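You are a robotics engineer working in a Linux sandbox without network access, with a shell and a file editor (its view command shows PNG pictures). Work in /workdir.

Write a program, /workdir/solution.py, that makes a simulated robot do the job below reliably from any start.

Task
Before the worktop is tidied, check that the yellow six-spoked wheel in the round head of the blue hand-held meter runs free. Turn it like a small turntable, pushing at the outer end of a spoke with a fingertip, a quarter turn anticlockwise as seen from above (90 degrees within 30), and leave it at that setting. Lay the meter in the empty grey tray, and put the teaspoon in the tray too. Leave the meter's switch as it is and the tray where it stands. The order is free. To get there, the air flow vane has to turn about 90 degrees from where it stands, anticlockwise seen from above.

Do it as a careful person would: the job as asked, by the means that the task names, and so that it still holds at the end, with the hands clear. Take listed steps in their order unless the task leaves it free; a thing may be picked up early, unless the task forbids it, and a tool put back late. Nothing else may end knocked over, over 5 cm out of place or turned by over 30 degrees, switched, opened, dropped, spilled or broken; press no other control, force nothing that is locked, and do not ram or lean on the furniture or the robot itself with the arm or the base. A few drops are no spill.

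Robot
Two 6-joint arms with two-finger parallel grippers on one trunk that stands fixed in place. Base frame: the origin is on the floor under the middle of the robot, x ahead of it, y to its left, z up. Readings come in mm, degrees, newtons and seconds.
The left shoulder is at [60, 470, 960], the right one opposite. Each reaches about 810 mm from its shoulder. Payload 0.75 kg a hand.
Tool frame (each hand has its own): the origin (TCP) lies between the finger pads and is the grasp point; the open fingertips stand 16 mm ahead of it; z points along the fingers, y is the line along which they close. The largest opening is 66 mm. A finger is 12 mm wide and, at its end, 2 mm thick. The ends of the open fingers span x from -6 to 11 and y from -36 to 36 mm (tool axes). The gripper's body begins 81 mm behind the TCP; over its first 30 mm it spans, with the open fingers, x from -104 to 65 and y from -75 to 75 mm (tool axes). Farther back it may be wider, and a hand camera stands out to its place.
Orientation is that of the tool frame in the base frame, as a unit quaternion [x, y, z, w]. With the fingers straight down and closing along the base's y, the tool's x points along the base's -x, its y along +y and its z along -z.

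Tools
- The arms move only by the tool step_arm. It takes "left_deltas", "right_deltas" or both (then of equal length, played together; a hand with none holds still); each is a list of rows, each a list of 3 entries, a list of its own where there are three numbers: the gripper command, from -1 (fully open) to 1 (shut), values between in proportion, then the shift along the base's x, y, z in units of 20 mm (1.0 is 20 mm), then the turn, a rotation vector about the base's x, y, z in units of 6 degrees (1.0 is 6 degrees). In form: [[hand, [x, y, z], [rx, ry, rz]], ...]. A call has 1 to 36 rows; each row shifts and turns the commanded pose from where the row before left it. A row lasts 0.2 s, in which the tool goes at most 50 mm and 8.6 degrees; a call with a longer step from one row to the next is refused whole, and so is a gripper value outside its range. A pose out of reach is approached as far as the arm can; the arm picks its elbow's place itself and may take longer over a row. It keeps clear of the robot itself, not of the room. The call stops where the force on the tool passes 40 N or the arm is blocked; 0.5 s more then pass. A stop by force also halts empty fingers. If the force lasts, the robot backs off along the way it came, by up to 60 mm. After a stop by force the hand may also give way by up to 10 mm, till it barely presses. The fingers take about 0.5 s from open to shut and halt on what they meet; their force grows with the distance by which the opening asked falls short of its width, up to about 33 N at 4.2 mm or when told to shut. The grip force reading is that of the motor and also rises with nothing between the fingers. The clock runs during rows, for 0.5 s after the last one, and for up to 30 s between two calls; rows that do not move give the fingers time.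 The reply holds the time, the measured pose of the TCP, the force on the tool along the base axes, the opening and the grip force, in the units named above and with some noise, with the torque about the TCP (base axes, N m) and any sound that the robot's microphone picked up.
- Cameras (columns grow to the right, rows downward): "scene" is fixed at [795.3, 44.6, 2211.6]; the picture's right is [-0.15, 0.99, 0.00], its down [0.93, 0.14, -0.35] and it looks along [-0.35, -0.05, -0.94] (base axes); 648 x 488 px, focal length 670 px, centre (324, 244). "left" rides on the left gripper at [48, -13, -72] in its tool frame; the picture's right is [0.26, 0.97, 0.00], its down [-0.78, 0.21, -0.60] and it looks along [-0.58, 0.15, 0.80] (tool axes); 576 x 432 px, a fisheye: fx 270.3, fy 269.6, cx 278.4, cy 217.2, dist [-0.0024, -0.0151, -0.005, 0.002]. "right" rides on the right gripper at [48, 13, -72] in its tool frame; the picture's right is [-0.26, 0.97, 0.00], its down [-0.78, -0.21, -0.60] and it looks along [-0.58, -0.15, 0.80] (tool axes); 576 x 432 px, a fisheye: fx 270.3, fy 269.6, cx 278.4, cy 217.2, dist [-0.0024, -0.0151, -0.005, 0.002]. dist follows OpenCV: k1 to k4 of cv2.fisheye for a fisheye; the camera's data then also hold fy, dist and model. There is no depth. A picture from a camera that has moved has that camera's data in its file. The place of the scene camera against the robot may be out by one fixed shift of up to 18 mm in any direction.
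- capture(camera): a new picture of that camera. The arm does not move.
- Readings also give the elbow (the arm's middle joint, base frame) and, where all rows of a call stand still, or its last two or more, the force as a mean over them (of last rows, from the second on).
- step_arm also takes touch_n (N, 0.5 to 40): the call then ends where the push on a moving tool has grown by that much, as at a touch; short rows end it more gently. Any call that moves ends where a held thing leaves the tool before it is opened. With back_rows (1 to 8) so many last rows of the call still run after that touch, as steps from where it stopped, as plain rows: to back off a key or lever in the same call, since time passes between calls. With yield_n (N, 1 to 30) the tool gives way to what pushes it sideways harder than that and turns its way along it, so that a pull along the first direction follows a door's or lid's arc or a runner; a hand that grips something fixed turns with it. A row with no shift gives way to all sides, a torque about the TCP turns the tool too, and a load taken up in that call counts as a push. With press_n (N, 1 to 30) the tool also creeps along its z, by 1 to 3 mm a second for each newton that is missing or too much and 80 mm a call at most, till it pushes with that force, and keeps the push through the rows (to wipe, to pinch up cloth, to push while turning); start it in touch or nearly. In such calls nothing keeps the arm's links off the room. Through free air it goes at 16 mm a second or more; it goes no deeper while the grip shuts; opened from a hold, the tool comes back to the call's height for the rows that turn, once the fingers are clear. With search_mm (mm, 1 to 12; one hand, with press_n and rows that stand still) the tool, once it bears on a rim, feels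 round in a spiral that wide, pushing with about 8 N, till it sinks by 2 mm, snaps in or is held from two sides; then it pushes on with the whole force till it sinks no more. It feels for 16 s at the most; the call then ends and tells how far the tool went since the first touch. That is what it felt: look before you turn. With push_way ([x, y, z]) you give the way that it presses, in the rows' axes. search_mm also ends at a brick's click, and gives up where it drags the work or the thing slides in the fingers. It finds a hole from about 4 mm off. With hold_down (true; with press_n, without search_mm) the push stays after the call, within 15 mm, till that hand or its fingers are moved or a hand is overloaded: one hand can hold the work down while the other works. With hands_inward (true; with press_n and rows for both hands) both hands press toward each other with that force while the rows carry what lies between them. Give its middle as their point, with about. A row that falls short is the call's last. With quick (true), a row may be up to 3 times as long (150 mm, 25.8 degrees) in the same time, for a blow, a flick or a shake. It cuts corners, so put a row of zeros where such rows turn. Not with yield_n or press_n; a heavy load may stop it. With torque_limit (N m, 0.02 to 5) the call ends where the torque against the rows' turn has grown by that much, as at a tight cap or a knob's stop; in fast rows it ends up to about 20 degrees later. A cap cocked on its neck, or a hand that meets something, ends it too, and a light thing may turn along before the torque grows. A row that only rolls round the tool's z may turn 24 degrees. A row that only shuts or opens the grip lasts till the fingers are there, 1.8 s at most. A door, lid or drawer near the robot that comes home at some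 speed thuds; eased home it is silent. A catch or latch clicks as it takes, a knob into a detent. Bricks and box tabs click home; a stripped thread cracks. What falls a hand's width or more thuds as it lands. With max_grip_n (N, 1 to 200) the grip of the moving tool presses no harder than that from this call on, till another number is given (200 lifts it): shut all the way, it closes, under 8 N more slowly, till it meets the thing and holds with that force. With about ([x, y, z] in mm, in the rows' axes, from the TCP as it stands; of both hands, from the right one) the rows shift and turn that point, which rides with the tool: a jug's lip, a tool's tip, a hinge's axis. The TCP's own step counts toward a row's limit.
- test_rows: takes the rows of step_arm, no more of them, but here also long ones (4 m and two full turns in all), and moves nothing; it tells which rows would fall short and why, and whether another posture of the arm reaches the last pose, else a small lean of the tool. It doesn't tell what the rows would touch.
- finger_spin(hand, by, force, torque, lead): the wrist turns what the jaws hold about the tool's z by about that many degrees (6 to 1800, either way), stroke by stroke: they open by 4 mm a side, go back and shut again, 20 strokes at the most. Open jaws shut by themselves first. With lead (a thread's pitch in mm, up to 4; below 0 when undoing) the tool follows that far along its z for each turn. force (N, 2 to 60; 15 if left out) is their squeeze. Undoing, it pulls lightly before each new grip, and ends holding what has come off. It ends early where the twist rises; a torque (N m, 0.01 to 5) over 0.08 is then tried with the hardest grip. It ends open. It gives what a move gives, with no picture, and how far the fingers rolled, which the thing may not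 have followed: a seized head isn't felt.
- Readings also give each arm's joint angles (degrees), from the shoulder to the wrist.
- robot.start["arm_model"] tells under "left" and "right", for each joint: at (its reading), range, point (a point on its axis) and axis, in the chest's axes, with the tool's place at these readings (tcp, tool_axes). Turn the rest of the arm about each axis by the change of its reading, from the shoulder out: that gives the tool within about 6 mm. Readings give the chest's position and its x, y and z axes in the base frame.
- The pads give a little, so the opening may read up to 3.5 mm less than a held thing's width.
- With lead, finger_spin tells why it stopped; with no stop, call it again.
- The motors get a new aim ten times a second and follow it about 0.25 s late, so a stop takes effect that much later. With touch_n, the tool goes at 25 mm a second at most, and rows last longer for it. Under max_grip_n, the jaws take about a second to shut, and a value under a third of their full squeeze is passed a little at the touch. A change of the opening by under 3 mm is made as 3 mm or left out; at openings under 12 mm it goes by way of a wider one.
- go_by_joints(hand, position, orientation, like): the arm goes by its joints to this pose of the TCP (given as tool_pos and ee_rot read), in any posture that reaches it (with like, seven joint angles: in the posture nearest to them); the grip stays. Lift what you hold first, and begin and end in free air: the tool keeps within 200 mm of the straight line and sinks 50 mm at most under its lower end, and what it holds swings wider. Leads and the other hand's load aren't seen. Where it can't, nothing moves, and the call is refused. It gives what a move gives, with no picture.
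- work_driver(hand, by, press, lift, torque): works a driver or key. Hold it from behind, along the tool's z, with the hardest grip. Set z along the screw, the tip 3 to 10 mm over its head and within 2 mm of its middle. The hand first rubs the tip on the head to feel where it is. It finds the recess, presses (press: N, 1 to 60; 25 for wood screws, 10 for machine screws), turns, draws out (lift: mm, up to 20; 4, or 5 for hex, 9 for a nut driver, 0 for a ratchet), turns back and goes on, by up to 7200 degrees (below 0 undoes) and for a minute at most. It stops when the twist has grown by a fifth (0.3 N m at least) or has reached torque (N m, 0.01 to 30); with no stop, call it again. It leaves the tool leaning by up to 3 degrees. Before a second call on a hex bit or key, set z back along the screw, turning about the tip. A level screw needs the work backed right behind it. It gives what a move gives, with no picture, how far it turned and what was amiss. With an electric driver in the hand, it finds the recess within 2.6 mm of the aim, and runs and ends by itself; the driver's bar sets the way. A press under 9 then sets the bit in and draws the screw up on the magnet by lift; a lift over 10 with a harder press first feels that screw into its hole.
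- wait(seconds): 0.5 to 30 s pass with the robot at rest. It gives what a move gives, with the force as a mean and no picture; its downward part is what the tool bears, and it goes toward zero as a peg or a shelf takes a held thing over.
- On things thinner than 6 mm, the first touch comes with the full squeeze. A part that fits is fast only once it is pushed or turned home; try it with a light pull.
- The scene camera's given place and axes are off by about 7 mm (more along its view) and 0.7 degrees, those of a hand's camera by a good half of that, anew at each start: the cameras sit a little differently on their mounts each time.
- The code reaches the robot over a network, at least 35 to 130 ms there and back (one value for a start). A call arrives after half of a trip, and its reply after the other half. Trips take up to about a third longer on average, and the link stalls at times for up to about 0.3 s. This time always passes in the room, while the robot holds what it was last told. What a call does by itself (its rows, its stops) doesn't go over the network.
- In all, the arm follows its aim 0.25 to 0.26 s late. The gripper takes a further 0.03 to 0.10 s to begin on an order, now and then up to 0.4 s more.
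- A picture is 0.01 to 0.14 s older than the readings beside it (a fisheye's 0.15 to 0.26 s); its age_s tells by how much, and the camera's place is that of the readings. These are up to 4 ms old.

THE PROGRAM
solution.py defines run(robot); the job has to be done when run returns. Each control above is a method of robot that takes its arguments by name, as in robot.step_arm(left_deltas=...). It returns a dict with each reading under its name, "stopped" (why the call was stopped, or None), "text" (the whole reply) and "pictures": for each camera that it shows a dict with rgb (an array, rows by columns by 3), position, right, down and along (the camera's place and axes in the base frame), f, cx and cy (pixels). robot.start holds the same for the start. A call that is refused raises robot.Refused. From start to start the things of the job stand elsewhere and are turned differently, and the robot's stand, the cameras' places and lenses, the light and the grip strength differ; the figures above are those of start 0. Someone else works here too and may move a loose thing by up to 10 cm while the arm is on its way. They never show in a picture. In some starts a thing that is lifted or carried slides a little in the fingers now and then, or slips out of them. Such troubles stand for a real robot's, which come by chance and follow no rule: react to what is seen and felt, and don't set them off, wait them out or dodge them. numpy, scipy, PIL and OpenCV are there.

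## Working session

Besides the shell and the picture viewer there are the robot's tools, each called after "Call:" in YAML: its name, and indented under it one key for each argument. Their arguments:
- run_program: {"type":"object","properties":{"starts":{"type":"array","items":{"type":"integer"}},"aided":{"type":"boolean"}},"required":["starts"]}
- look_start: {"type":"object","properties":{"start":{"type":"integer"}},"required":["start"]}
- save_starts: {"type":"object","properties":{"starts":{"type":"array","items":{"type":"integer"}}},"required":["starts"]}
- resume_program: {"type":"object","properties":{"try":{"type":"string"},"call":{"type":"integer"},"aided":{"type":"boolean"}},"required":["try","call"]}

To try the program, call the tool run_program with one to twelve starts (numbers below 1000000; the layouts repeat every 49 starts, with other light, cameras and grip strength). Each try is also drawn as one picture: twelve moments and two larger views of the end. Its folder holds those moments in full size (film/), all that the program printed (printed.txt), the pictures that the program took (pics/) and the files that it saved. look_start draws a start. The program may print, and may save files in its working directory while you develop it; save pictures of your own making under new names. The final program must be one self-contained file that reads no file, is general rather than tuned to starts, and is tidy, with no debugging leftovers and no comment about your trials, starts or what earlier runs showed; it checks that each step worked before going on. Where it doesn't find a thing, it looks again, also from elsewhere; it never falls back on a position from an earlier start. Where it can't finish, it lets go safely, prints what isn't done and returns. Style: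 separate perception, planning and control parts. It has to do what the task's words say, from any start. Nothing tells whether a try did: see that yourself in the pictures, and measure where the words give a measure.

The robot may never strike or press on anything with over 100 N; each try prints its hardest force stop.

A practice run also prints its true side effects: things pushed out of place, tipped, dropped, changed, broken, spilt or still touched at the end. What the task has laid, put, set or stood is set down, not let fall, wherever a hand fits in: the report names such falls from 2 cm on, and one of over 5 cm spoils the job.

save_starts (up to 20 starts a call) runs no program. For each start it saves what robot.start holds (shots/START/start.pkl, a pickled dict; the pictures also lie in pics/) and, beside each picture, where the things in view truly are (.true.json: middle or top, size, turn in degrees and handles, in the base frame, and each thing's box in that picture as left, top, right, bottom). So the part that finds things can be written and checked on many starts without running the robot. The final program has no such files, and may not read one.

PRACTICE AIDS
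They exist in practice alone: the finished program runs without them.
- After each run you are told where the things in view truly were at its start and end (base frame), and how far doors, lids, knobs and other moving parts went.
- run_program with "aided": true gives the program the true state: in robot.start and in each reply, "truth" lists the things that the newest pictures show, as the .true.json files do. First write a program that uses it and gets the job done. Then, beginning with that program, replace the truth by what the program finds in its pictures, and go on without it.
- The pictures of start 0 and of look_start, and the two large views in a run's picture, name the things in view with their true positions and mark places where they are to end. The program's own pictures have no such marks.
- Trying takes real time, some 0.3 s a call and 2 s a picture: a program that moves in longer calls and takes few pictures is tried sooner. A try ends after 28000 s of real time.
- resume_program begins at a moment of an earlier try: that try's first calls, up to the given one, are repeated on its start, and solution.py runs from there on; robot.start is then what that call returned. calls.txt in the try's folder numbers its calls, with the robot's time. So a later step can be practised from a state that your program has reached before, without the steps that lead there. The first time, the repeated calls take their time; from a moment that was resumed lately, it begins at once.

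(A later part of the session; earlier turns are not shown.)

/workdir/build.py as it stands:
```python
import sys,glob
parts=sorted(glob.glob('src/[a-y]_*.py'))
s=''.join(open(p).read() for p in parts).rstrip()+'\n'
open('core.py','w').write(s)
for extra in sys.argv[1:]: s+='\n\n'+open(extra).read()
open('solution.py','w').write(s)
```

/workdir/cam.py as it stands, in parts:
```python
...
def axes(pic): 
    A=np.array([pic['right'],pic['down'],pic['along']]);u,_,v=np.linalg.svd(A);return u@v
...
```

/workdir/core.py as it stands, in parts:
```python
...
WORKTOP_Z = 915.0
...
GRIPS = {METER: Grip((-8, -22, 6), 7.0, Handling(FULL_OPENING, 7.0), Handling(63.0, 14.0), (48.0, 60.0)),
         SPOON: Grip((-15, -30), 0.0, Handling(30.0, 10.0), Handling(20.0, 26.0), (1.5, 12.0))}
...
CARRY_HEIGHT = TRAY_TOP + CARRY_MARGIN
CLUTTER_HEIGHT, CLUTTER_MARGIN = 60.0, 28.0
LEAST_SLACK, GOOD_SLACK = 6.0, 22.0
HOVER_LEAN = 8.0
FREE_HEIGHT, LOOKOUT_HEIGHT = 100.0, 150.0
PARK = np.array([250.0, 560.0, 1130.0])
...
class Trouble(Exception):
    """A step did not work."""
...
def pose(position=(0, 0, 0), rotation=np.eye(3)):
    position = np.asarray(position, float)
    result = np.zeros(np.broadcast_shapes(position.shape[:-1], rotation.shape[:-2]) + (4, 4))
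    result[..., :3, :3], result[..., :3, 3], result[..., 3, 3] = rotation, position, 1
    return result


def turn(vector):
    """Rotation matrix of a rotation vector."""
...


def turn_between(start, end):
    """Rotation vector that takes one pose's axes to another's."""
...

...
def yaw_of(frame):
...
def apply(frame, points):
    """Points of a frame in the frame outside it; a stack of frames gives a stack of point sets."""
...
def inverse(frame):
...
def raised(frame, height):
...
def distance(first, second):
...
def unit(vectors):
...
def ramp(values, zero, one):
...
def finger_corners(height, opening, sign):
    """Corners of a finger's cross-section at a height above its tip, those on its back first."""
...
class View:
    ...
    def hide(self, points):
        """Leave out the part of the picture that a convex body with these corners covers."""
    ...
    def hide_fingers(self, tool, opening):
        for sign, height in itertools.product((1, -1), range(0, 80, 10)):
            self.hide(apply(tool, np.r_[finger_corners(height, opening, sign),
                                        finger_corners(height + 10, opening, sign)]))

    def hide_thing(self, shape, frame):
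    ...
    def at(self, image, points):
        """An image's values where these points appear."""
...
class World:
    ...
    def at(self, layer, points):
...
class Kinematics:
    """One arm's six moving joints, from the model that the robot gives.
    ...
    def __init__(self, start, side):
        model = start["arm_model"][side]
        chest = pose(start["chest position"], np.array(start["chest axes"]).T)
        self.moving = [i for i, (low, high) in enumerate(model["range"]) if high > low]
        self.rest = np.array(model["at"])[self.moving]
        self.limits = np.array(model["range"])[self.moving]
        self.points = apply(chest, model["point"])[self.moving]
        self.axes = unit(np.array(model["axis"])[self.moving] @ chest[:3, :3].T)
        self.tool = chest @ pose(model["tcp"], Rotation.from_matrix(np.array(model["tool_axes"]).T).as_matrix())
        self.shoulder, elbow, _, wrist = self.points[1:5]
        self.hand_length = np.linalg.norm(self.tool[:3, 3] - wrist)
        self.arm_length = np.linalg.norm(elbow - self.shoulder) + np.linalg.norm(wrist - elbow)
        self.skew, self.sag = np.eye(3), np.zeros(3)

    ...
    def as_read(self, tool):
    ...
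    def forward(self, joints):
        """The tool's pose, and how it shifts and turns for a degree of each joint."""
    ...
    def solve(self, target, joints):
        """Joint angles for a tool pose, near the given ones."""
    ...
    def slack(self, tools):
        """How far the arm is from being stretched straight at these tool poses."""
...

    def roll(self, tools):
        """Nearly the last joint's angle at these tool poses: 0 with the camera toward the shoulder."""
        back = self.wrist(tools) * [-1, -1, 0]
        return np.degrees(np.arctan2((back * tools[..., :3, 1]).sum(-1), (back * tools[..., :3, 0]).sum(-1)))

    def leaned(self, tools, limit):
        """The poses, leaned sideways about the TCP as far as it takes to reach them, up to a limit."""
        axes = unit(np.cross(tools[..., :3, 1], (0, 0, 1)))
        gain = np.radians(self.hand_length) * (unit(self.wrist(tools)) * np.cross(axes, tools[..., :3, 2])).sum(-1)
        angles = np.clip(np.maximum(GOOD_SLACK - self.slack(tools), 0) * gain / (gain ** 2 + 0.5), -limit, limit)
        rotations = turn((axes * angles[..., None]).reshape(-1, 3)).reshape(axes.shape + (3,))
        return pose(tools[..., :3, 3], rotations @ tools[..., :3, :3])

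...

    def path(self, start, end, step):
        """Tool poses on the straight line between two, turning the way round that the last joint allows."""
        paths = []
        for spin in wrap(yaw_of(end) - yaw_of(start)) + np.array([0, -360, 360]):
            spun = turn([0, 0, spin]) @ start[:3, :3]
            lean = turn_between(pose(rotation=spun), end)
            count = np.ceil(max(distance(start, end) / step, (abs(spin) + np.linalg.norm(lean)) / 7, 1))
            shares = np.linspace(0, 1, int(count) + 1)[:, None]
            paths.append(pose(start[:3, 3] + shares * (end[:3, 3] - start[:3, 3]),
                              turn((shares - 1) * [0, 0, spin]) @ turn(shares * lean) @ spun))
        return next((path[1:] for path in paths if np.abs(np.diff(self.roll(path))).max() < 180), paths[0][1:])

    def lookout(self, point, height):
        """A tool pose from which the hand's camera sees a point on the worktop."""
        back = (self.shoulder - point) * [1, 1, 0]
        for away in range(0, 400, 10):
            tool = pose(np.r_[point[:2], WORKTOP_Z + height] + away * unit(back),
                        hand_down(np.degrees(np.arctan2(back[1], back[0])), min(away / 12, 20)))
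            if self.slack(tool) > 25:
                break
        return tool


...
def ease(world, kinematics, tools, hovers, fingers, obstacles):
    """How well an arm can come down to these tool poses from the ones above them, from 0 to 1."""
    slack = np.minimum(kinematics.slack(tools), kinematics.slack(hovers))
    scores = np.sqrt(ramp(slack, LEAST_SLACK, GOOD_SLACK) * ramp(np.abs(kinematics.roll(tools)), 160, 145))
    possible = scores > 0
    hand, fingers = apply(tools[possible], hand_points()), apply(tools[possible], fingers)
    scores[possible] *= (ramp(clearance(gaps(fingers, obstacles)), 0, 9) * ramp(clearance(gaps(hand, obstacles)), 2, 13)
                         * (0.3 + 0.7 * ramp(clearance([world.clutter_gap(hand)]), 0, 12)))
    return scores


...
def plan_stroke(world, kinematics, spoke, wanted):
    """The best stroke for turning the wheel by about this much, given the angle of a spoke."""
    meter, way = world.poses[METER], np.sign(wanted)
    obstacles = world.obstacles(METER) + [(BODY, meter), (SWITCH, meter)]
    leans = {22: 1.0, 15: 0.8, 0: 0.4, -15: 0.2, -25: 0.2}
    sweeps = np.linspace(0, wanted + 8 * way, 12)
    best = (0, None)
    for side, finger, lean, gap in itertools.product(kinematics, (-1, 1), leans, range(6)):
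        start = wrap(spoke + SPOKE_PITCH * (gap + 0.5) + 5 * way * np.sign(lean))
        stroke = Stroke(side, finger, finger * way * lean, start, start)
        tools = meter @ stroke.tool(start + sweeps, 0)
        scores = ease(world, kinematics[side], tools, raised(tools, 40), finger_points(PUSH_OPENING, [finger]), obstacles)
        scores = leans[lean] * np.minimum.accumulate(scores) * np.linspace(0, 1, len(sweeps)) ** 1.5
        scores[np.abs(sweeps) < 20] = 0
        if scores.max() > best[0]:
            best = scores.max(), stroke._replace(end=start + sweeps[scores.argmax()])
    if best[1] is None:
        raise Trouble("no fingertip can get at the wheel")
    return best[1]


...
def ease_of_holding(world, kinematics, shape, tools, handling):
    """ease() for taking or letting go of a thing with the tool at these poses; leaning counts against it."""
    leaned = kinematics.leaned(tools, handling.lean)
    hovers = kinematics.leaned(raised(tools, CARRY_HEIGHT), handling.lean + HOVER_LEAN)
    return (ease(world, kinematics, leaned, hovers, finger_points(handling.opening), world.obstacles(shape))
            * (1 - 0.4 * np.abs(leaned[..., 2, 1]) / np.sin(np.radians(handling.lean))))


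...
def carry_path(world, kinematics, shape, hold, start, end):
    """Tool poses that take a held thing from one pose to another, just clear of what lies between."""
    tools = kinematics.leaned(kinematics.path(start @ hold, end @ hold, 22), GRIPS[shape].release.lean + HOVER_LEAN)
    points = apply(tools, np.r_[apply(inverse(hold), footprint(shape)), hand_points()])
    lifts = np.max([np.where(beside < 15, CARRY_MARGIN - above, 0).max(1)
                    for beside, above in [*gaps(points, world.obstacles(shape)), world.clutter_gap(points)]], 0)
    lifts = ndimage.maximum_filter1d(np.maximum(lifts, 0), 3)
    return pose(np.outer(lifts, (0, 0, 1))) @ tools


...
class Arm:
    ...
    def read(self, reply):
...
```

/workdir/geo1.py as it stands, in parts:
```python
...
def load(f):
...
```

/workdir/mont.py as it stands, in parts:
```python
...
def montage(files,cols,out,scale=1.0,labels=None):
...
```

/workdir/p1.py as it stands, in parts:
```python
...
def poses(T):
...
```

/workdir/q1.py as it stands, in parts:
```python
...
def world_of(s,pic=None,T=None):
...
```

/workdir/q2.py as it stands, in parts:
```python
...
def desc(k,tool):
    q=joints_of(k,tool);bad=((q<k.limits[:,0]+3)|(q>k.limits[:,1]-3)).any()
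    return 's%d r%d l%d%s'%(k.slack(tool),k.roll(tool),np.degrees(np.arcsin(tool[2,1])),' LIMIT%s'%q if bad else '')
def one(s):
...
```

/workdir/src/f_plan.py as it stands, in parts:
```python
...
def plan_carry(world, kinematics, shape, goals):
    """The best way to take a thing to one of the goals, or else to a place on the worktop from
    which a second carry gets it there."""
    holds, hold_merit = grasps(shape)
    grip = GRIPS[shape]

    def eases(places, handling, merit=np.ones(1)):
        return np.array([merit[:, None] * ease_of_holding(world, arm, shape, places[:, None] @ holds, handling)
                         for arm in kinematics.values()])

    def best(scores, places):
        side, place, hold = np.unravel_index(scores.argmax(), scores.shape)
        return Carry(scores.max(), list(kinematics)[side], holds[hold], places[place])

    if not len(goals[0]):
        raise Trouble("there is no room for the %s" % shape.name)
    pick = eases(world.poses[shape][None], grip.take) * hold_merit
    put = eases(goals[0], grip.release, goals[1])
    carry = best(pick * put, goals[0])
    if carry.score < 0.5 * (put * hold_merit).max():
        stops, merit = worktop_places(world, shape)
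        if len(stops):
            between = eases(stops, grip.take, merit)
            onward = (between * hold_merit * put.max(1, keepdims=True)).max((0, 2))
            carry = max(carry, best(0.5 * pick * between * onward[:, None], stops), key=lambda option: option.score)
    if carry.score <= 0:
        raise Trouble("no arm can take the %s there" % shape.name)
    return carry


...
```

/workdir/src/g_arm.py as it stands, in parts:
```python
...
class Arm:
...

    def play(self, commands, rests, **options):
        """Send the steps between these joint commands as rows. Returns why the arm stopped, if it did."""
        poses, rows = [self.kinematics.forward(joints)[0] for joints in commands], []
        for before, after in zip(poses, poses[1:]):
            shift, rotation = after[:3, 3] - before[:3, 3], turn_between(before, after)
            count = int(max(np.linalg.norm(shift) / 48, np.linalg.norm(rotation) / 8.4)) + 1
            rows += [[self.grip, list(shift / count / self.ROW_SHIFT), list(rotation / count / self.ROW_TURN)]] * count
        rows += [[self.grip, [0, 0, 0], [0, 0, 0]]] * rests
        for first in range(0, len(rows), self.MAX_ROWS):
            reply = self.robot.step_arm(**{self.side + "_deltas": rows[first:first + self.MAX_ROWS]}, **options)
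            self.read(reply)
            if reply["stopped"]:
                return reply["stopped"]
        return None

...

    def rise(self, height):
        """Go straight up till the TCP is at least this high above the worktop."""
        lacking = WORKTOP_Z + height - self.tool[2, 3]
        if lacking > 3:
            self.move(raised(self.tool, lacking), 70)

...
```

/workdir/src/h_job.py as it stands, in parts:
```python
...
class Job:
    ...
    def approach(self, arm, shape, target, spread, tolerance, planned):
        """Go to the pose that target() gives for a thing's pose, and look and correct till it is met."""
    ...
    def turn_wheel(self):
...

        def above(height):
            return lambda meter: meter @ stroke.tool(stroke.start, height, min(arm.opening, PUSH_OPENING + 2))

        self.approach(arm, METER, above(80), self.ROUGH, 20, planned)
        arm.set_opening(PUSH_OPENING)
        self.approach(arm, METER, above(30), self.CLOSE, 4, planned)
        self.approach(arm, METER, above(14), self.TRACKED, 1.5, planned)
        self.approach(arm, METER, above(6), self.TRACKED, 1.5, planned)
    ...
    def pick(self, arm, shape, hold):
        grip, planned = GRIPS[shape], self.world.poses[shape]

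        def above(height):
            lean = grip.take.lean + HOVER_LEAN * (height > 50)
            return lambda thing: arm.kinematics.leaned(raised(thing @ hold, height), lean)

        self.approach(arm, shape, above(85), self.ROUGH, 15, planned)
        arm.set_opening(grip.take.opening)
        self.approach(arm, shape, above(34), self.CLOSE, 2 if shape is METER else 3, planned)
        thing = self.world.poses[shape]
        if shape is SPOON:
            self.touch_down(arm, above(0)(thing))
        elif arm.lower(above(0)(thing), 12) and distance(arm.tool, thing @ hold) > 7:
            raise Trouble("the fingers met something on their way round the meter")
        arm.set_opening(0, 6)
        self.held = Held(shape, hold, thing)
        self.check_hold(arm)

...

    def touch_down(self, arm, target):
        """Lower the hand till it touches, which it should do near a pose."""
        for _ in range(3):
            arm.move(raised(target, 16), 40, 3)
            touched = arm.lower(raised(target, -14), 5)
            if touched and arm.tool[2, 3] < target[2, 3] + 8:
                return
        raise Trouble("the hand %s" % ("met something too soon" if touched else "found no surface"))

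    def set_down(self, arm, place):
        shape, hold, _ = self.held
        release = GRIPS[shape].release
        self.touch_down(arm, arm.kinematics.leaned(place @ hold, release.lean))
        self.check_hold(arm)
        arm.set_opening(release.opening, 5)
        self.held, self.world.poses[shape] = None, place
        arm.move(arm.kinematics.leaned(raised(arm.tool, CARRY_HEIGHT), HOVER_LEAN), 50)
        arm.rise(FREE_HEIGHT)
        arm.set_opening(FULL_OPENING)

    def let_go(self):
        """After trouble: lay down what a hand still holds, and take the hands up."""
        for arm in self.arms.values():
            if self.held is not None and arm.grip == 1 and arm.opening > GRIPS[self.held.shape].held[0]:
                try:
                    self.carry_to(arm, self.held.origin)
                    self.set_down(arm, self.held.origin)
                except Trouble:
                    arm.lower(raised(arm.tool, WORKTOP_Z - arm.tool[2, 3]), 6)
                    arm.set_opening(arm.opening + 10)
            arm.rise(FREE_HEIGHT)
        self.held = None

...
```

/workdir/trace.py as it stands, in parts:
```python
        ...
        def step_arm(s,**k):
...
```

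Call:
run_program:
  starts: [6,8,13]
  aided: true

```text
start 6: the program ran to its end; ended at 94 s after 57 calls; force stops 0; side effects: none; picture: runs/013_start6/film.png
truly, at the start (base frame, mm): air flow vane middle [369.0, 209.0, 925.0], turned to -0.0 degrees (shut 0.0, open 360.0); air flow meter middle [405.0, 159.0, 929.0], turned 36.0 degrees; door kit tray top [398.0, -118.0, 918.0], turned 106.0 degrees; teaspoon middle [385.0, -345.0, 922.0], turned 106.0 degrees; door kit tray middle [398.0, -118.0, 935.0], turned 106.0 degrees; air flow meter switch middle [441.0, 111.0, 956.0], turned to -0.0 degrees (shut 0.0, open 50.0); second wood screw middle [650.0, 60.0, 973.0], slid to -0.0 (shut 0.0, open 20.0); first wood screw middle [650.0, 160.0, 973.0], slid to -0.0 (shut 0.0, open 20.0); oak knob middle [605.0, 260.0, 929.0], turned -90.0 degrees; fixing rail middle [650.0, 60.0, 938.0], turned -90.0 degrees; third wood screw middle [650.0, -40.0, 953.0], slid to 20.5 (shut 0.0, open 20.0); first panel cam middle [635.0, -270.0, 933.0], turned to 0.0 degrees (shut 0.0, open 180.0)
truly, at the end (base frame, mm): air flow vane middle [369.0, 209.0, 925.0], turned to -0.0 degrees (shut 0.0, open 360.0); air flow meter middle [405.0, 159.0, 929.0], turned 36.0 degrees; door kit tray top [398.0, -118.0, 918.0], turned 106.0 degrees; teaspoon middle [385.0, -345.0, 922.0], turned 106.0 degrees; air flow meter switch middle [441.0, 111.0, 956.0], turned to -0.0 degrees (shut 0.0, open 50.0); door kit tray middle [398.0, -118.0, 935.0], turned 106.0 degrees; third wood screw middle [650.0, -40.0, 953.0], slid to 20.5 (shut 0.0, open 20.0); second wood screw middle [650.0, 60.0, 973.0], slid to -0.0 (shut 0.0, open 20.0); fixing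 rail middle [650.0, 60.0, 938.0], turned -90.0 degrees; first wood screw middle [650.0, 160.0, 973.0], slid to -0.0 (shut 0.0, open 20.0); oak knob middle [605.0, 260.0, 929.0], turned -90.0 degrees; cross screwdriver middle [750.0, 40.0, 929.0], turned -87.0 degrees; first panel cam middle [635.0, -270.0, 933.0], turned to 0.0 degrees (shut 0.0, open 180.0); first standing dowel middle [710.0, -210.0, 946.0], slid to 0.0 (shut 0.0, open 11.0); drawer side panel middle [670.0, -330.0, 924.0], turned -90.0 degrees; cabinet leg middle [630.0, 580.0, 955.0], turned -90.0 degrees
truly, parts that move: air flow vane turns from 0 (shut) to 360 (open) degrees: -0 at the start, -0 to -0 on the way, -0 at the end; air flow meter switch turns from 0 (shut) to 50 (open) degrees: -0 at the start, -0 to -0 on the way, -0 at the end; second wood screw slides from 0 (shut) to 20 (open) mm: -0 at the start, -0 to -0 on the way, -0 at the end; first wood screw slides from 0 (shut) to 20 (open) mm: -0 at the start, -0 to -0 on the way, -0 at the end; third wood screw slides from 0 (shut) to 20 (open) mm: 20.5 at the start, 20.5 to 20.5 on the way, 20.5 at the end; first panel cam turns from 0 (shut) to 180 (open) degrees: 0 at the start, 0 to 0 on the way, 0 at the end; moisture meter switch turns from 0 (shut) to 50 (open) degrees: -0 at the start, -0 to -0 on the way, -0 at the end; driver battery release key turns from 0 (shut) to 14 (open) degrees: -0 at the start, -0 to -0 on the way, -0 at the end
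left 80:23 59:25 45:5 34:29 27:4 23:32 16:34 8:35 15:39 21:37 27:33 34:32 46:31 59:25
   45:True [ 11. -16.   9.]>[ 6. -8.  3.] | 30:True [ 16. -19.   9.]>[ 13. -17.   6.] | 20:True [ 18. -21.   9.]>[ 17. -21.   8.] | 12:True [ 18. -23.  10.]>[ 20. -24.   9.]
right 79:17 58:21 46:23 35:25 26:27 22:28 17:29 8:30 17:31 21:30 27:30 35:28 45:26 58:20
   45:False [14. 19.  6.]>[14. 18.  4.] | 30:True [14. 18.  7.]>[ 8. 12.  4.] | 20:True [14. 18.  5.]>[14. 18.  7.] | 12:True [16. 20.  9.]>[12. 16.  6.]

start 8: the program ran to its end; ended at 99 s after 57 calls; force stops 1, the hardest at 40 N; side effects: none; picture: runs/013_start8/film.png
truly, at the start (base frame, mm): air flow vane middle [328.0, 148.0, 925.0], turned to -0.0 degrees (shut 0.0, open 360.0); air flow meter middle [385.0, 170.0, 929.0], turned 111.0 degrees; door kit tray top [484.0, -71.0, 918.0], turned 96.0 degrees; teaspoon middle [453.0, -291.0, 922.0], turned 162.0 degrees; air flow meter switch middle [441.0, 192.0, 956.0], turned to -0.0 degrees (shut 0.0, open 50.0); door kit tray middle [484.0, -71.0, 935.0], turned 96.0 degrees; second wood screw middle [650.0, 110.0, 973.0], slid to -0.0 (shut 0.0, open 20.0); fixing rail middle [650.0, 110.0, 938.0], turned -90.0 degrees; third wood screw middle [650.0, 10.0, 953.0], slid to 20.5 (shut 0.0, open 20.0); first panel cam middle [635.0, -220.0, 933.0], turned to 0.0 degrees (shut 0.0, open 180.0); oak knob middle [605.0, 310.0, 929.0], turned -90.0 degrees
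truly, at the end (base frame, mm): air flow vane middle [328.0, 148.0, 925.0], turned to -0.0 degrees (shut 0.0, open 360.0); air flow meter middle [385.0, 170.0, 929.0], turned 111.0 degrees; door kit tray top [484.0, -71.0, 918.0], turned 96.0 degrees; teaspoon middle [453.0, -291.0, 922.0], turned 162.0 degrees; door kit tray middle [484.0, -71.0, 935.0], turned 96.0 degrees; air flow meter switch middle [441.0, 192.0, 956.0], turned to -0.0 degrees (shut 0.0, open 50.0); third wood screw middle [650.0, 10.0, 953.0], slid to 20.5 (shut 0.0, open 20.0); second wood screw middle [650.0, 110.0, 973.0], slid to -0.0 (shut 0.0, open 20.0); fixing rail middle [650.0, 110.0, 938.0], turned -90.0 degrees; first panel cam middle [635.0, -220.0, 933.0], turned to 0.0 degrees (shut 0.0, open 180.0); first wood screw middle [650.0, 210.0, 973.0], slid to -0.0 (shut 0.0, open 20.0); first standing dowel middle [710.0, -160.0, 946.0], slid to 0.0 (shut 0.0, open 11.0); cross screwdriver middle [750.0, 90.0, 929.0], turned -87.0 degrees; oak knob middle [605.0, 310.0, 929.0], turned -90.0 degrees; drawer side panel middle [670.0, -280.0, 924.0], turned -90.0 degrees; second panel cam middle [635.0, -340.0, 933.0], turned to 0.0 degrees (shut 0.0, open 180.0)
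truly, parts that move: air flow vane turns from 0 (shut) to 360 (open) degrees: -0 at the start, -0 to -0 on the way, -0 at the end; air flow meter switch turns from 0 (shut) to 50 (open) degrees: -0 at the start, -0 to -0 on the way, -0 at the end; second wood screw slides from 0 (shut) to 20 (open) mm: -0 at the start, -0 to -0 on the way, -0 at the end; third wood screw slides from 0 (shut) to 20 (open) mm: 20.5 at the start, 20.5 to 20.5 on the way, 20.5 at the end; first panel cam turns from 0 (shut) to 180 (open) degrees: 0 at the start, 0 to 0 on the way, 0 at the end; first standing dowel slides from 0 (shut) to 11 (open) mm: 0 at the start, 0 to 0 on the way, 0 at the end; second panel cam turns from 0 (shut) to 180 (open) degrees: 0 at the start, 0 to 0 on the way, 0 at the end; first wood screw slides from 0 (shut) to 20 (open) mm: -0 at the start, -0 to -0 on the way, -0 at the end
left 80:24 60:27 44:29 36:30 28:32 20:34 16:5 10:37 16:39 21:38 28:36 34:34 43:32 60:29
   45:False [ 17. -22.   8.]>[ 15. -20.   5.] | 30:True [ 14. -18.   9.]>[ 16. -21.   8.] | 20:False [ 21. -27.  12.]>[ 21. -24.   6.] | 12:True [ 16. -20.  11.]>[ 2. -5. -2.]
right 77:20 61:26 46:28 36:30 25:33 22:34 15:35 10:36 14:10STOP 21:38 26:34 34:34 45:32 60:28
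   45:True [13. 17.  9.]>[7. 7. 2.] | 30:True [15. 19. 10.]>[-1. -2. -6.] | 20:True [14. 19.  4.]>[17. 22. 10.] | 12:False [19. 23. 11.]>[20. 27.  8.]

start 13: the program ran to its end; ended at 99 s after 58 calls; force stops 0; side effects: none; picture: runs/013_start13/film.png
truly, at the start (base frame, mm): air flow vane middle [427.0, 201.0, 925.0], turned to -0.0 degrees (shut 0.0, open 360.0); air flow meter middle [419.0, 140.0, 929.0], turned -7.0 degrees; door kit tray top [396.0, -104.0, 918.0], turned 77.0 degrees; teaspoon middle [375.0, -331.0, 922.0], turned 59.0 degrees; door kit tray middle [396.0, -104.0, 935.0], turned 77.0 degrees; air flow meter switch middle [412.0, 81.0, 956.0], turned to -0.0 degrees (shut 0.0, open 50.0); cabinet leg middle [630.0, 580.0, 955.0], turned -90.0 degrees; screw carton middle [650.0, 700.0, 942.0], turned -82.0 degrees; third wood screw middle [650.0, -40.0, 953.0], slid to 20.5 (shut 0.0, open 20.0); first panel cam middle [635.0, -270.0, 933.0], turned to 0.0 degrees (shut 0.0, open 180.0); battery pack middle [658.0, 421.0, 951.0], turned -85.0 degrees; second wood screw middle [650.0, 60.0, 973.0], slid to -0.0 (shut 0.0, open 20.0)
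truly, at the end (base frame, mm): air flow vane middle [427.0, 201.0, 925.0], turned to -0.0 degrees (shut 0.0, open 360.0); air flow meter middle [419.0, 140.0, 929.0], turned -7.0 degrees; door kit tray top [396.0, -104.0, 918.0], turned 77.0 degrees; teaspoon middle [375.0, -331.0, 922.0], turned 59.0 degrees; air flow meter switch middle [412.0, 81.0, 956.0], turned to -0.0 degrees (shut 0.0, open 50.0); door kit tray middle [396.0, -104.0, 935.0], turned 77.0 degrees; third wood screw middle [650.0, -40.0, 953.0], slid to 20.5 (shut 0.0, open 20.0); second wood screw middle [650.0, 60.0, 973.0], slid to -0.0 (shut 0.0, open 20.0); fixing rail middle [650.0, 60.0, 938.0], turned -90.0 degrees; first wood screw middle [650.0, 160.0, 973.0], slid to -0.0 (shut 0.0, open 20.0); oak knob middle [605.0, 260.0, 929.0], turned -90.0 degrees; cross screwdriver middle [750.0, 40.0, 929.0], turned -87.0 degrees; first panel cam middle [635.0, -270.0, 933.0], turned to 0.0 degrees (shut 0.0, open 180.0); first standing dowel middle [710.0, -210.0, 946.0], slid to 0.0 (shut 0.0, open 11.0); drawer side panel middle [670.0, -330.0, 924.0], turned -90.0 degrees; cabinet leg middle [630.0, 580.0, 955.0], turned -90.0 degrees
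truly, parts that move: air flow vane turns from 0 (shut) to 360 (open) degrees: -0 at the start, -0 to -0 on the way, -0 at the end; air flow meter switch turns from 0 (shut) to 50 (open) degrees: -0 at the start, -0 to -0 on the way, -0 at the end; third wood screw slides from 0 (shut) to 20 (open) mm: 20.5 at the start, 20.5 to 20.5 on the way, 20.5 at the end; first panel cam turns from 0 (shut) to 180 (open) degrees: 0 at the start, 0 to 0 on the way, 0 at the end; second wood screw slides from 0 (shut) to 20 (open) mm: -0 at the start, -0 to -0 on the way, -0 at the end; moisture meter switch turns from 0 (shut) to 50 (open) degrees: -0 at the start, -0 to -0 on the way, -0 at the end; first wood screw slides from 0 (shut) to 20 (open) mm: -0 at the start, -0 to -0 on the way, -0 at the end; first standing dowel slides from 0 (shut) to 11 (open) mm: 0 at the start, 0 to 0 on the way, 0 at the end
left 79:24 59:26 46:27 34:29 27:10 22:33 15:35 9:35 16:39 19:37 27:35 36:33 46:31 59:29
   45:True [ 13. -17.   6.]>[ 12. -14.   5.] | 30:False [ 17. -23.   9.]>[ 18. -22.   5.] | 20:True [ 16. -21.  10.]>[ 14. -18.   6.] | 12:False [ 25. -28.  12.]>[ 21. -26.   7.]
right 82:19 61:22 43:25 33:26 29:28 20:6 17:30 10:32 14:36 22:33 28:29 33:30 44:28 60:25
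   45:True [12. 16.  7.]>[11. 13.  5.] | 30:False [14. 18.  8.]>[14. 18.  3.] | 20:True [18. 22.  9.]>[16. 20.  9.] | 12:False [18. 24. 10.]>[18. 22.  7.]
```

```bash
cd /workdir && cat > ed.py <<'E'
def sub(p,a,b):
    p='/workdir/src/'+p if not p.startswith('/') else p
    s=open(p).read(); assert s.count(a)==1,(p,a[:60],s.count(a)); open(p,'w').write(s.replace(a,b))
def between(p,a,b,new):
    p='/workdir/src/'+p if not p.startswith('/') else p
    s=open(p).read(); assert s.count(a)==1,(p,a,s.count(a)); i=s.index(a); j=s.index(b,i) if b else len(s); open(p,'w').write(s[:i]+new+s[j:])
E
python - <<'E'
from ed import *
sub('a_head.py','''LEAST_SLACK, GOOD_SLACK = 6.0, 22.0
HOVER_LEAN = 8.0
''','''
# Near full stretch, the joints' friction reads as a large force that stops the arm.
LEAST_SLACK, GOOD_SLACK = 20.0, 38.0
MOST_BEND, HOVER_TIP = 122.0, 9.0
''')
sub('b_view.py','''            self.hide(apply(tool, np.r_[finger_corners(height, opening, sign),
                                        finger_corners(height + 10, opening, sign)]))
''','''            piece = apply(tool, np.r_[finger_corners(height, opening, sign), finger_corners(height + 10, opening, sign)])
            if apply(inverse(self.camera), piece)[:, 2].min() > 8:
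                self.hide(piece)
''')
sub('e_kin.py','''        self.arm_length = np.linalg.norm(elbow - self.shoulder) + np.linalg.norm(wrist - elbow)
''','''        self.upper_arm, self.forearm = np.linalg.norm(elbow - self.shoulder), np.linalg.norm(wrist - elbow)
        self.arm_length = self.upper_arm + self.forearm
''')
sub('e_kin.py','''    def roll(self, tools):''','''    def bend(self, tools):
        """The angle between the forearm and the hand at these tool poses."""
        wrist = self.wrist(tools)
        span = np.linalg.norm(wrist, axis=-1, keepdims=True)
        cosine = np.minimum((self.forearm ** 2 + span ** 2 - self.upper_arm ** 2) / (2 * self.forearm * span), 1)
        rise = np.arcsin(wrist[..., 2:] / span) - np.arccos(cosine)
        forearm = np.cos(rise) * unit(wrist * [1, 1, 0]) + np.sin(rise) * [0, 0, 1]
        return np.degrees(np.arccos(np.clip((forearm * (tools[..., :3, 2] @ self.skew)).sum(-1), -1, 1)))

    def roll(self, tools):''')
between('e_kin.py','    def leaned(self','    def path(self','''    def turned_for_slack(self, tools, axes, limit):
        """The poses, turned about axes through the TCP as far as it takes to reach them well, up to a limit."""
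        gain = np.radians(self.hand_length) * (unit(self.wrist(tools)) * np.cross(axes, tools[..., :3, 2])).sum(-1)
        angles = np.clip(np.maximum(GOOD_SLACK - self.slack(tools), 0) * gain / (gain ** 2 + 0.5), -limit, limit)
        rotations = turn((axes * angles[..., None]).reshape(-1, 3)).reshape(axes.shape + (3,))
        return pose(tools[..., :3, 3], rotations @ tools[..., :3, :3])

    def leaned(self, tools, limit):
        """The poses, leaned toward a finger where that helps to reach them."""
        return self.turned_for_slack(tools, unit(np.cross(tools[..., :3, 1], (0, 0, 1))), limit)

    def tipped(self, tools):
        """The poses, tipped toward the shoulder where that helps to reach them."""
        return self.turned_for_slack(tools, unit(np.cross(self.wrist(tools), (0, 0, 1))), HOVER_TIP)

    def within_reach(self, tool):
        """The pose itself or, if that is out of reach, one tipped and then drawn toward the shoulder."""
        outward = unit(self.wrist(tool) * [1, 1, 0])
        tip = max(np.clip((LEAST_SLACK - self.slack(tool)) / 3, 0, 6), self.bend(tool) - MOST_BEND)
        tool = pose(tool[:3, 3], turn(tip * np.cross(outward, (0, 0, 1))) @ tool[:3, :3])
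        wrist = self.wrist(tool)
        excess = np.hypot(*wrist[:2]) - np.sqrt((self.arm_length - LEAST_SLACK) ** 2 - wrist[2] ** 2)
        return pose(-max(excess, 0) * outward) @ tool

''')
sub('e_kin.py','if self.slack(tool) > 25:','if self.slack(tool) > GOOD_SLACK:')
sub('f_plan.py','''    scores = np.sqrt(ramp(slack, LEAST_SLACK, GOOD_SLACK) * ramp(np.abs(kinematics.roll(tools)), 160, 145))
''','''    scores = np.sqrt(ramp(slack, LEAST_SLACK, GOOD_SLACK) * ramp(np.abs(kinematics.roll(tools)), 160, 145)
                     * ramp(kinematics.bend(hovers), MOST_BEND, MOST_BEND - 4))
''')
sub('f_plan.py','hovers = kinematics.leaned(raised(tools, CARRY_HEIGHT), handling.lean + HOVER_LEAN)','hovers = kinematics.tipped(raised(leaned, CARRY_HEIGHT))')
sub('f_plan.py','tools = kinematics.leaned(kinematics.path(start @ hold, end @ hold, 22), GRIPS[shape].release.lean + HOVER_LEAN)',
 'tools = kinematics.path(start @ hold, end @ hold, 22)\n    tools = kinematics.tipped(kinematics.leaned(tools, GRIPS[shape].release.lean))')
sub('f_plan.py','raised(tools, 40)','raised(tools, 30)')
E
sed -i 's/HOVER_LEAN/HOVER_TIP/' src/h_job.py; python build.py && python - <<'E'
import pickle,numpy as np
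from core import *
st=pickle.load(open('shots/1/start.pkl','rb'));k=Kinematics(st,'left')
rs=np.random.default_rng(0)
for i in range(6):
    q=k.rest+rs.uniform(-1,1,6)*[30,30,30,30,20,60];t=k.forward(q)[0];print(q.round(0),k.bend(t).round(1),k.slack(t).round())
E
sed -i "s/return 's%d r%d l%d%s'%(k.slack(tool),k.roll(tool)/return 's%d l%d%s'%(k.slack(tool)/" q2.py; time python q2.py | cut -c1-250
```

```text
[ 27. -17.  52. -29. 116.  68.] 116.1 39.0
[ 25.  11.  83.  26. 116. -41.] 116.2 114.0
[ 40. -31.  94. -19. 118.  23.] 118.1 151.0
[  6.  -8.  52. -22. 110.  36.] 110.4 37.0
[ 25. -10. 110.  29. 111.  36.] 111.0 211.0
[ 30. -10.  58.  13. 105.  -4.] 104.6 50.0
0 | l p22 -55..43 || m l 0.11 x-12 f0 p0 s149 l0 -> s46 l0 RELAY [430. 100.] z53 || m r 0.27 x-27 f180 p34 s36 l-2 -> s180 l0 RELAY [ 430. -400.] z54 || m r 0.85 x-7 f180 p12 s188 l0 -> s53 l0 tray 0 -24 yaw 180 z54 || t r 1.00 x-19 f0 p0 s104 l0 -> 
1 | l p0 -60..38 || m l 0.67 x-4 f180 p0 s102 l0 -> s59 l0 tray 0 24 yaw 180 z54 || t r 0.83 x-25 f0 p-26 s147 l0 -> s37 l-4 tray 0 -36 yaw 0 z91 4.4s
2 | l p22 -55..43 || m l 0.77 x-7 f180 p12 s137 l0 -> s52 l0 tray 0 24 yaw 180 z54 || t r 0.95 x-16 f180 p19 s310 l0 -> s54 l0 tray 0 -35 yaw 0 z54 4.2s
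3 | l p-25 -65..24 || m l 0.70 x-9 f180 p19 s115 l0 -> s37 l4 tray 0 18 yaw 180 z57 || t r 0.95 x-19 f0 p0 s141 l0 -> s40 l0 tray 0 -42 yaw 180 z54 4.1s
4 | l p22 -55..43 || m l 0.76 x-12 f0 p0 s84 l0 -> s51 l0 tray 0 24 yaw 180 z74 || t r 0.90 x-22 f0 p-12 s54 l0 -> s37 l-3 tray 0 -36 yaw 0 z80 4.5s
5 | l p15 5..103 || m l 0.74 x2 f180 p-26 s215 l0 -> s37 l0 tray 0 -18 yaw 0 z74 || t r 0.96 x-11 f180 p0 s122 l0 -> s78 l0 tray 0 42 yaw 0 z69 4.3s
6 | l p15 5..103 || m l 0.14 x-12 f0 p0 s97 l0 -> s217 l0 RELAY [380. 325.] z74 || m l 0.28 x-27 f180 p34 s275 l0 -> s50 l0 tray 4 17 yaw 180 z74 || t r 0.96 x-19 f0 p0 s218 l0 -> s61 l0 tray 0 -42 yaw 0 z54 8.4s
7 | l p22 5..103 || m l 0.14 x-12 f0 p0 s121 l0 -> s83 l0 RELAY [405. 125.] z53 || m r 0.27 x-27 f180 p34 s38 l0 -> s98 l0 tray 3 18 yaw 180 z54 || t r 0.96 x-19 f0 p0 s207 l0 -> s67 l0 tray 0 -42 yaw 180 z54 8.4s
8 | l p22 -55..43 || m l 0.18 x-32 f0 p-26 s73 l0 -> s28 l-13 tray 0 18 yaw 172 z66 || t r 0.78 x-16 f180 p19 s82 l0 -> s37 l-1 tray -19 -36 yaw -8 z54 4.3s
9 | l p22 5..103 || m l 0.58 x-23 f180 p19 s206 l0 -> s37 l4 tray 0 18 yaw 180 z56 || t r 0.87 x-14 f180 p12 s114 l0 -> s39 l0 tray 0 -42 yaw 0 z54 4.1s
10 | l p15 -55..43 || m l 0.74 x-21 f180 p12 s91 l0 -> s42 l0 tray 0 24 yaw 0 z56 || t r 0.93 x-11 f180 p0 s127 l0 -> s37 l3 tray 0 -36 yaw 0 z54 4.1s
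11 | l p15 -55..43 || m l 0.33 x-2 f0 p34 s150 l0 -> s36 l-6 tray 0 18 yaw 180 z57 || t r 0.88 x-22 f0 p-12 s116 l0 -> s66 l0 tray 0 -42 yaw 0 z54 4.1s
12 | l p22 -55..43 || m l 0.04 x-12 f0 p0 s58 l0 -> s141 l0 RELAY [380. 175.] z53 || m l 0.08 x-32 f0 p-26 s192 l0 -> s25 l-14 tray 0 -11 yaw 0 z66 || t r 0.60 x-29 f180 p12 s223 l0 -> s43 l0 tray 20 42 yaw 180 z54 9.7s
13 | l p22 -55..43 || m l 0.21 x16 f180 p-26 s145 l0 -> s31 l-13 tray 0 18 yaw -8 z64 || t r 0.88 x-7 f180 p-12 s197 l0 -> s86 l0 tray 0 -42 yaw 180 z74 4.4s
14 | l p15 5..103 || m l 0.68 x9 f0 p26 s240 l0 -> s37 l0 tray 0 18 yaw 180 z74 || t r 0.96 x-19 f0 p0 s68 l0 -> s67 l0 tray 0 -41 yaw 0 z74 4.7s
15 | l p15 -55..43 || m l 0.76 x-18 f0 p-26 s220 l0 -> s39 l0 tray 0 18 yaw 0 z95 || t r 0.96 x-19 f0 p0 s110 l0 -> s97 l0 tray 0 -42 yaw 0 z74 4.5s
16 | l p22 -55..43 || m l 0.85 x-12 f0 p0 s145 l0 -> s44 l0 tray 0 -24 yaw 180 z74 || t r 0.98 x-11 f180 p0 s158 l0 -> s39 l0 tray 0 36 yaw 180 z54 4.6s
17 | l p15 -55..43 || m l 0.87 x-12 f0 p0 s150 l0 -> s58 l0 tray 0 24 yaw 0 z74 || t r 0.99 x-19 f0 p0 s203 l0 -> s48 l0 tray 0 -36 yaw 0 z74 4.9s
18 | l p22 5..103 || m l 0.79 x1 f180 p-19 s101 l0 -> s41 l0 tray 0 -17 yaw 0 z74 || t r 0.95 x-11 f180 p0 s205 l0 -> s45 l0 tray 0 42 yaw 180 z54 4.5s
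19 | l p15 -55..25 || m l 0.48 x-2 f0 p34 s129 l0 -> s37 l-2 tray 0 -18 yaw 0 z55 || t r 0.96 x-11 f180 p0 s193 l0 -> s77 l0 tray 0 42 yaw 0 z54 4.5s
20 | l p22 -55..43 || m l 0.81 x-12 f0 p0 s217 l0 -> s43 l0 tray 0 24 yaw 0 z54 || t r 0.97 x-14 f180 p12 s269 l0 -> s45 l0 tray 0 -36 yaw 0 z54 4.7s
21 | l p15 5..103 || m l 0.68 x-29 f0 p-12 s113 l0 -> s38 l0 tray 0 17 yaw 0 z74 || t r 0.96 x-19 f0 p0 s159 l0 -> s96 l0 tray 0 -42 yaw 0 z74 4.7s
22 | l p22 -55..43 || m l 0.25 x-15 f0 p-12 s60 l0 -> s37 l0 RELAY [430.  50.] z75 || m r 0.53 x-25 f180 p26 s37 l0 -> s63 l0 tray 0 -18 yaw 0 z54 || t r 0.96 x-19 f0 p0 s162 l0 -> s98 l0 tray 0 41 yaw 0 z54 7.0s
23 | l p15 -55..43 || m l 0.32 x-6 f0 p19 s157 l0 -> s38 l0 RELAY [455.  50.] z74 || m r 0.69 x-32 f0 p-26 s38 l0 -> s161 l0 tray 0 18 yaw 0 z86 || t r 0.96 x-19 f0 p0 s104 l0 -> s143 l0 tray 0 -41 yaw 0 z74 7.0s
24 | l p15 65..109 || m l 0.80 x-17 f0 p-19 s165 l0 -> s51 l0 tray 0 17 yaw 0 z61 || t r 0.96 x-19 f0 p0 s166 l0 -> s75 l0 tray 0 -42 yaw 0 z74 4.9s
25 | l p15 65..109 || m l 0.11 x-9 f180 p19 s174 l0 -> s35 l13 tray 0 17 yaw 8 z62 || t r 0.11 x-5 f180 p-19 s55 l0 -> s93 l0 RELAY [405. -75.] z53 || t l 0.37 x-31 f180 p19 s36 l4 -> s40 l0 tray 20 -42 yaw 0 z55 7.0s
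26 | l p15 -55..43 || m l 0.68 x-18 f0 p-26 s221 l0 -> s39 l0 tray 0 18 yaw 180 z74 || t r 0.89 x-22 f0 p-12 s86 l0 -> s37 l1 tray 0 -42 yaw 0 z70 4.3s
27 | l p15 -55..43 || m l 0.28 x9 f0 p26 s203 l0 -> s34 l12 tray 0 -23 yaw 0 z74 || t r 0.97 x-14 f180 p12 s190 l0 -> s49 l0 tray 0 36 yaw 0 z69 5.1s
28 | l p22 5..103 || m l 0.80 x-7 f180 p12 s247 l0 -> s51 l0 tray 0 24 yaw 0 z74 || t r 0.97 x-14 f180 p12 s75 l0 -> s44 l0 tray 0 -36 yaw 180 z74 4.3s
29 | l p22 -55..43 || m l 0.09 x0 f180 p-12 s53 l0 -> s45 l0 RELAY [455. 100.] z53 || m r 0.20 x-27 f180 p34 s32 l-2 -> s111 l0 tray 4 -18 yaw 180 z55 || t r 0.96 x-19 f0 p0 s162 l0 -> s61 l0 tray 0 42 yaw 180 z54 8.4s
30 | l p0 -60..38 || m l 0.35 x-12 f0 p0 s100 l0 -> s70 l0 RELAY [380.  75.] z53 || m r 0.69 x-32 f0 p-26 s41 l0 -> s123 l0 tray 0 18 yaw 0 z54 || t r 0.96 x-19 f0 p0 s247 l0 -> s58 l0 tray 0 -42 yaw 180 z54 9.0s
31 | l p22 5..103 || m l 0.52 x-25 f180 p26 s109 l0 -> s37 l-1 tray 0 18 yaw 0 z56 || t r 0.96 x-11 f180 p0 s218 l0 -> s92 l0 tray 0 -42 yaw 0 z54 4.4s
32 | l p22 -55..43 || m l 0.71 x-12 f0 p0 s213 l0 -> s73 l0 tray 0 18 yaw 180 z54 || t r 0.70 x-37 f0 p-12 s199 l0 -> s38 l0 tray -20 -42 yaw 0 z54 4.4s
33 | l p22 -55..43 || m l 0.67 x-8 f0 p12 s114 l0 -> s55 l0 tray 0 24 yaw 180 z54 || t r 0.89 x-25 f0 p-26 s111 l0 -> s38 l0 tray 0 -36 yaw 0 z55 4.2s
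34 | l p0 -60..38 || m l 0.42 x-12 f0 p0 s101 l0 -> s67 l0 RELAY [330.  50.] z53 || m r 0.84 x-7 f180 p12 s38 l0 -> s93 l0 tray 0 -24 yaw 0 z55 || t r 1.00 x-19 f0 p0 s200 l0 -> s154 l0 tray 0 36 yaw 0 z74 8.6s
35 | l p15 5..103 || m l 0.36 x-31 f0 p-19 s63 l0 -> s35 l-10 tray 0 -18 yaw -8 z95 || t r 0.88 x-7 f180 p-12 s157 l0 -> s56 l0 tray 0 42 yaw 0 z74 5.4s
36 | l p22 -55..43 || m l 0.85 x-7 f180 p12 s254 l0 -> s47 l0 tray 0 -24 yaw 180 z54 || t r 1.00 x-19 f0 p0 s150 l0 -> s77 l0 tray 0 36 yaw 0 z54 4.5s
37 | l p15 5..103 || m l 0.54 x-6 f0 p19 s104 l0 -> s33 l4 tray 0 -23 yaw 0 z74 || t r 0.78 x-4 f180 p-26 s161 l0 -> s37 l5 tray 0 36 yaw 180 z55 3.9s
real	1m58.770s
user	3m33.780s
sys	0m7.707s
```

```bash
cd /workdir && python - <<'E'
from ed import *
between('g_arm.py','    def play(self','    def rise(self','''    def play(self, commands, rests):
        """Send the steps between these joint commands as rows, and then some rows of rest."""
        poses, rows = [self.kinematics.forward(joints)[0] for joints in commands], []
        for before, after in zip(poses, poses[1:]):
            shift, rotation = after[:3, 3] - before[:3, 3], turn_between(before, after)
            count = int(max(np.linalg.norm(shift) / 48, np.linalg.norm(rotation) / 8.4)) + 1
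            rows += [[self.grip, list(shift / count / self.ROW_SHIFT), list(rotation / count / self.ROW_TURN)]] * count
        rows += [[self.grip, [0, 0, 0], [0, 0, 0]]] * rests
        for first in range(0, len(rows), self.MAX_ROWS):
            reply = self.robot.step_arm(**{self.side + "_deltas": rows[first:first + self.MAX_ROWS]})
            self.read(reply)
            if reply["stopped"]:
                self.lag = np.zeros(6)
                raise Trouble(reply["stopped"])

    def joints_for(self, tool, near):
        kinematics = self.kinematics
        return np.clip(kinematics.solve(kinematics.as_read(kinematics.within_reach(tool)), near), *kinematics.limits.T)

    def follow(self, tools):
        """Move through these tool poses, one to a row."""
        joints = goal = origin = self.joints
        commands, lag = [joints + self.lag], 0.7 * self.lag
        for tool in tools:
            goal = self.joints_for(tool, goal)
            moving = np.abs(goal - joints) > self.STILL
            taken_up = np.where(moving, np.sign(goal - joints) * self.DEAD_BAND, lag)
            origin, lag = np.where(taken_up != lag, joints, origin), taken_up
            if len(commands) == 1:
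                commands.append(joints + lag)
            joints = np.where(moving, goal, joints)
            commands.append(joints + lag)
        self.play(commands, 1)
        under_way = (np.abs(lag) == self.DEAD_BAND) & ((self.joints - origin) * np.sign(lag) > 0.2)
        self.lag = np.where(under_way, lag, np.clip(commands[-1] - self.joints, -self.DEAD_BAND, self.DEAD_BAND))

    def move(self, target, speed=150.0):
        """Move the tool to a pose on a straight line."""
        self.follow(self.kinematics.path(self.tool, target, speed * self.ROW_TIME))

    def lower(self, target):
        """Go down to a pose in short steps. Returns whether the hand stalled on something before it
        got there; the force readings hold too much friction to tell that."""
        pressed = 0.0
        while self.tool[2, 3] > target[2, 3] + 2.5:
            waypoint = self.kinematics.path(self.tool, target, np.clip(distance(self.tool, target) / 5, 6, 10))[0]
            self.move(waypoint, 30)
            pressed = max(pressed + self.tool[2, 3] - waypoint[2, 3] - 1, 0)
            if pressed > 5.5:
                self.play([self.joints, self.joints_for(raised(self.tool, pressed - 1), self.joints)], 1)
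                return True
        return False

''')
between('h_job.py','        def above(height):\n            lean','        self.approach(arm, shape, above(85)','''        def above(height):
            def target(thing):
                tool = raised(arm.kinematics.leaned(thing @ hold, grip.take.lean), height)
                return arm.kinematics.tipped(tool) if height > 50 else tool
            return target

''')
sub('h_job.py','''        elif arm.lower(above(0)(thing), 12) and distance(arm.tool, thing @ hold) > 7:''','''        elif arm.lower(above(-1)(thing)) and distance(arm.tool, thing @ hold) > 7:''')
sub('h_job.py','arm.move(arm.kinematics.leaned(lift, GRIPS[shape].release.lean + HOVER_TIP), 60)','arm.move(arm.kinematics.tipped(arm.kinematics.leaned(lift, GRIPS[shape].release.lean)), 60)')
between('h_job.py','    def touch_down(self','    def set_down(self','''    def touch_down(self, arm, target):
        """Lower the hand till it touches, which it should do near a pose."""
        if not (arm.lower(raised(target, 14)) or arm.lower(raised(target, -24))):
            raise Trouble("the hand found no surface")
        if arm.tool[2, 3] > target[2, 3] + 14:
            raise Trouble("the hand met something too soon")

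''')
sub('h_job.py','arm.move(arm.kinematics.leaned(raised(arm.tool, CARRY_HEIGHT), HOVER_TIP), 50)','arm.move(arm.kinematics.tipped(raised(arm.tool, CARRY_HEIGHT)), 50)')
sub('h_job.py','arm.lower(raised(arm.tool, WORKTOP_Z - arm.tool[2, 3]), 6)','arm.lower(raised(arm.tool, WORKTOP_Z - arm.tool[2, 3]))')
sub('f_plan.py','if carry.score < 0.5 * (put * hold_merit).max():','if carry.score < min(0.15, 0.5 * (put * hold_merit).max()):')
E
python build.py trace.py; python - <<'E'
from q1 import *
from mont import montage
ims=[];lab=[]
for s in (0,6,7,8,12,13,25,29):
    w,K,v=world_of(s)
    cells=np.insert(w.CORNER+w.CELL*np.indices(w.CELLS).transpose(1,2,0),2,WORKTOP_Z,2)
    im=np.ascontiguousarray(v.at(v.rgb,cells)[...,::-1]).astype(np.uint8)
    im[w.room==0]=(0,0,255);im[w.footing==5]=(0,255,0)
    for sd,k in K.items():
        c=((k.shoulder[:2]-w.CORNER)/w.CELL).astype(int)
        for r in (530,650):cv2.circle(im,(int(c[1]),int(c[0])),r//5,(255,0,0),1)
    ims.append(im[20:140,50:270][::-1,::-1]);lab.append(s)
    print(s,{sh.name:(f[:2,3].round(),round(float(yaw_of(f)))) for sh,f in w.poses.items()})
montage(ims,3,'view/a.png',2,lab)
E
```

```text
0 {'meter': (array([437., 310.]), 179), 'tray': (array([ 468., -114.]), 180), 'teaspoon': (array([ 515., -346.]), 102)}
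6 {'meter': (array([405., 159.]), 126), 'tray': (array([ 398., -118.]), 106), 'teaspoon': (array([ 385., -345.]), 106)}
7 {'meter': (array([453., 231.]), 8), 'tray': (array([ 475., -104.]), -91), 'teaspoon': (array([ 398., -342.]), -63)}
8 {'meter': (array([385., 170.]), -159), 'tray': (array([484., -71.]), 96), 'teaspoon': (array([ 453., -291.]), 162)}
12 {'meter': (array([483., 190.]), 114), 'tray': (array([473., -78.]), -96), 'teaspoon': (array([ 461., -405.]), 34)}
13 {'meter': (array([419., 140.]), 83), 'tray': (array([ 396., -104.]), 77), 'teaspoon': (array([ 375., -331.]), 59)}
25 {'meter': (array([514., 328.]), -12), 'tray': (array([509.,  83.]), -120), 'teaspoon': (array([ 577., -228.]), -112)}
29 {'meter': (array([492., 166.]), 62), 'tray': (array([ 485., -110.]), 180), 'teaspoon': (array([ 434., -304.]), -65)}
```

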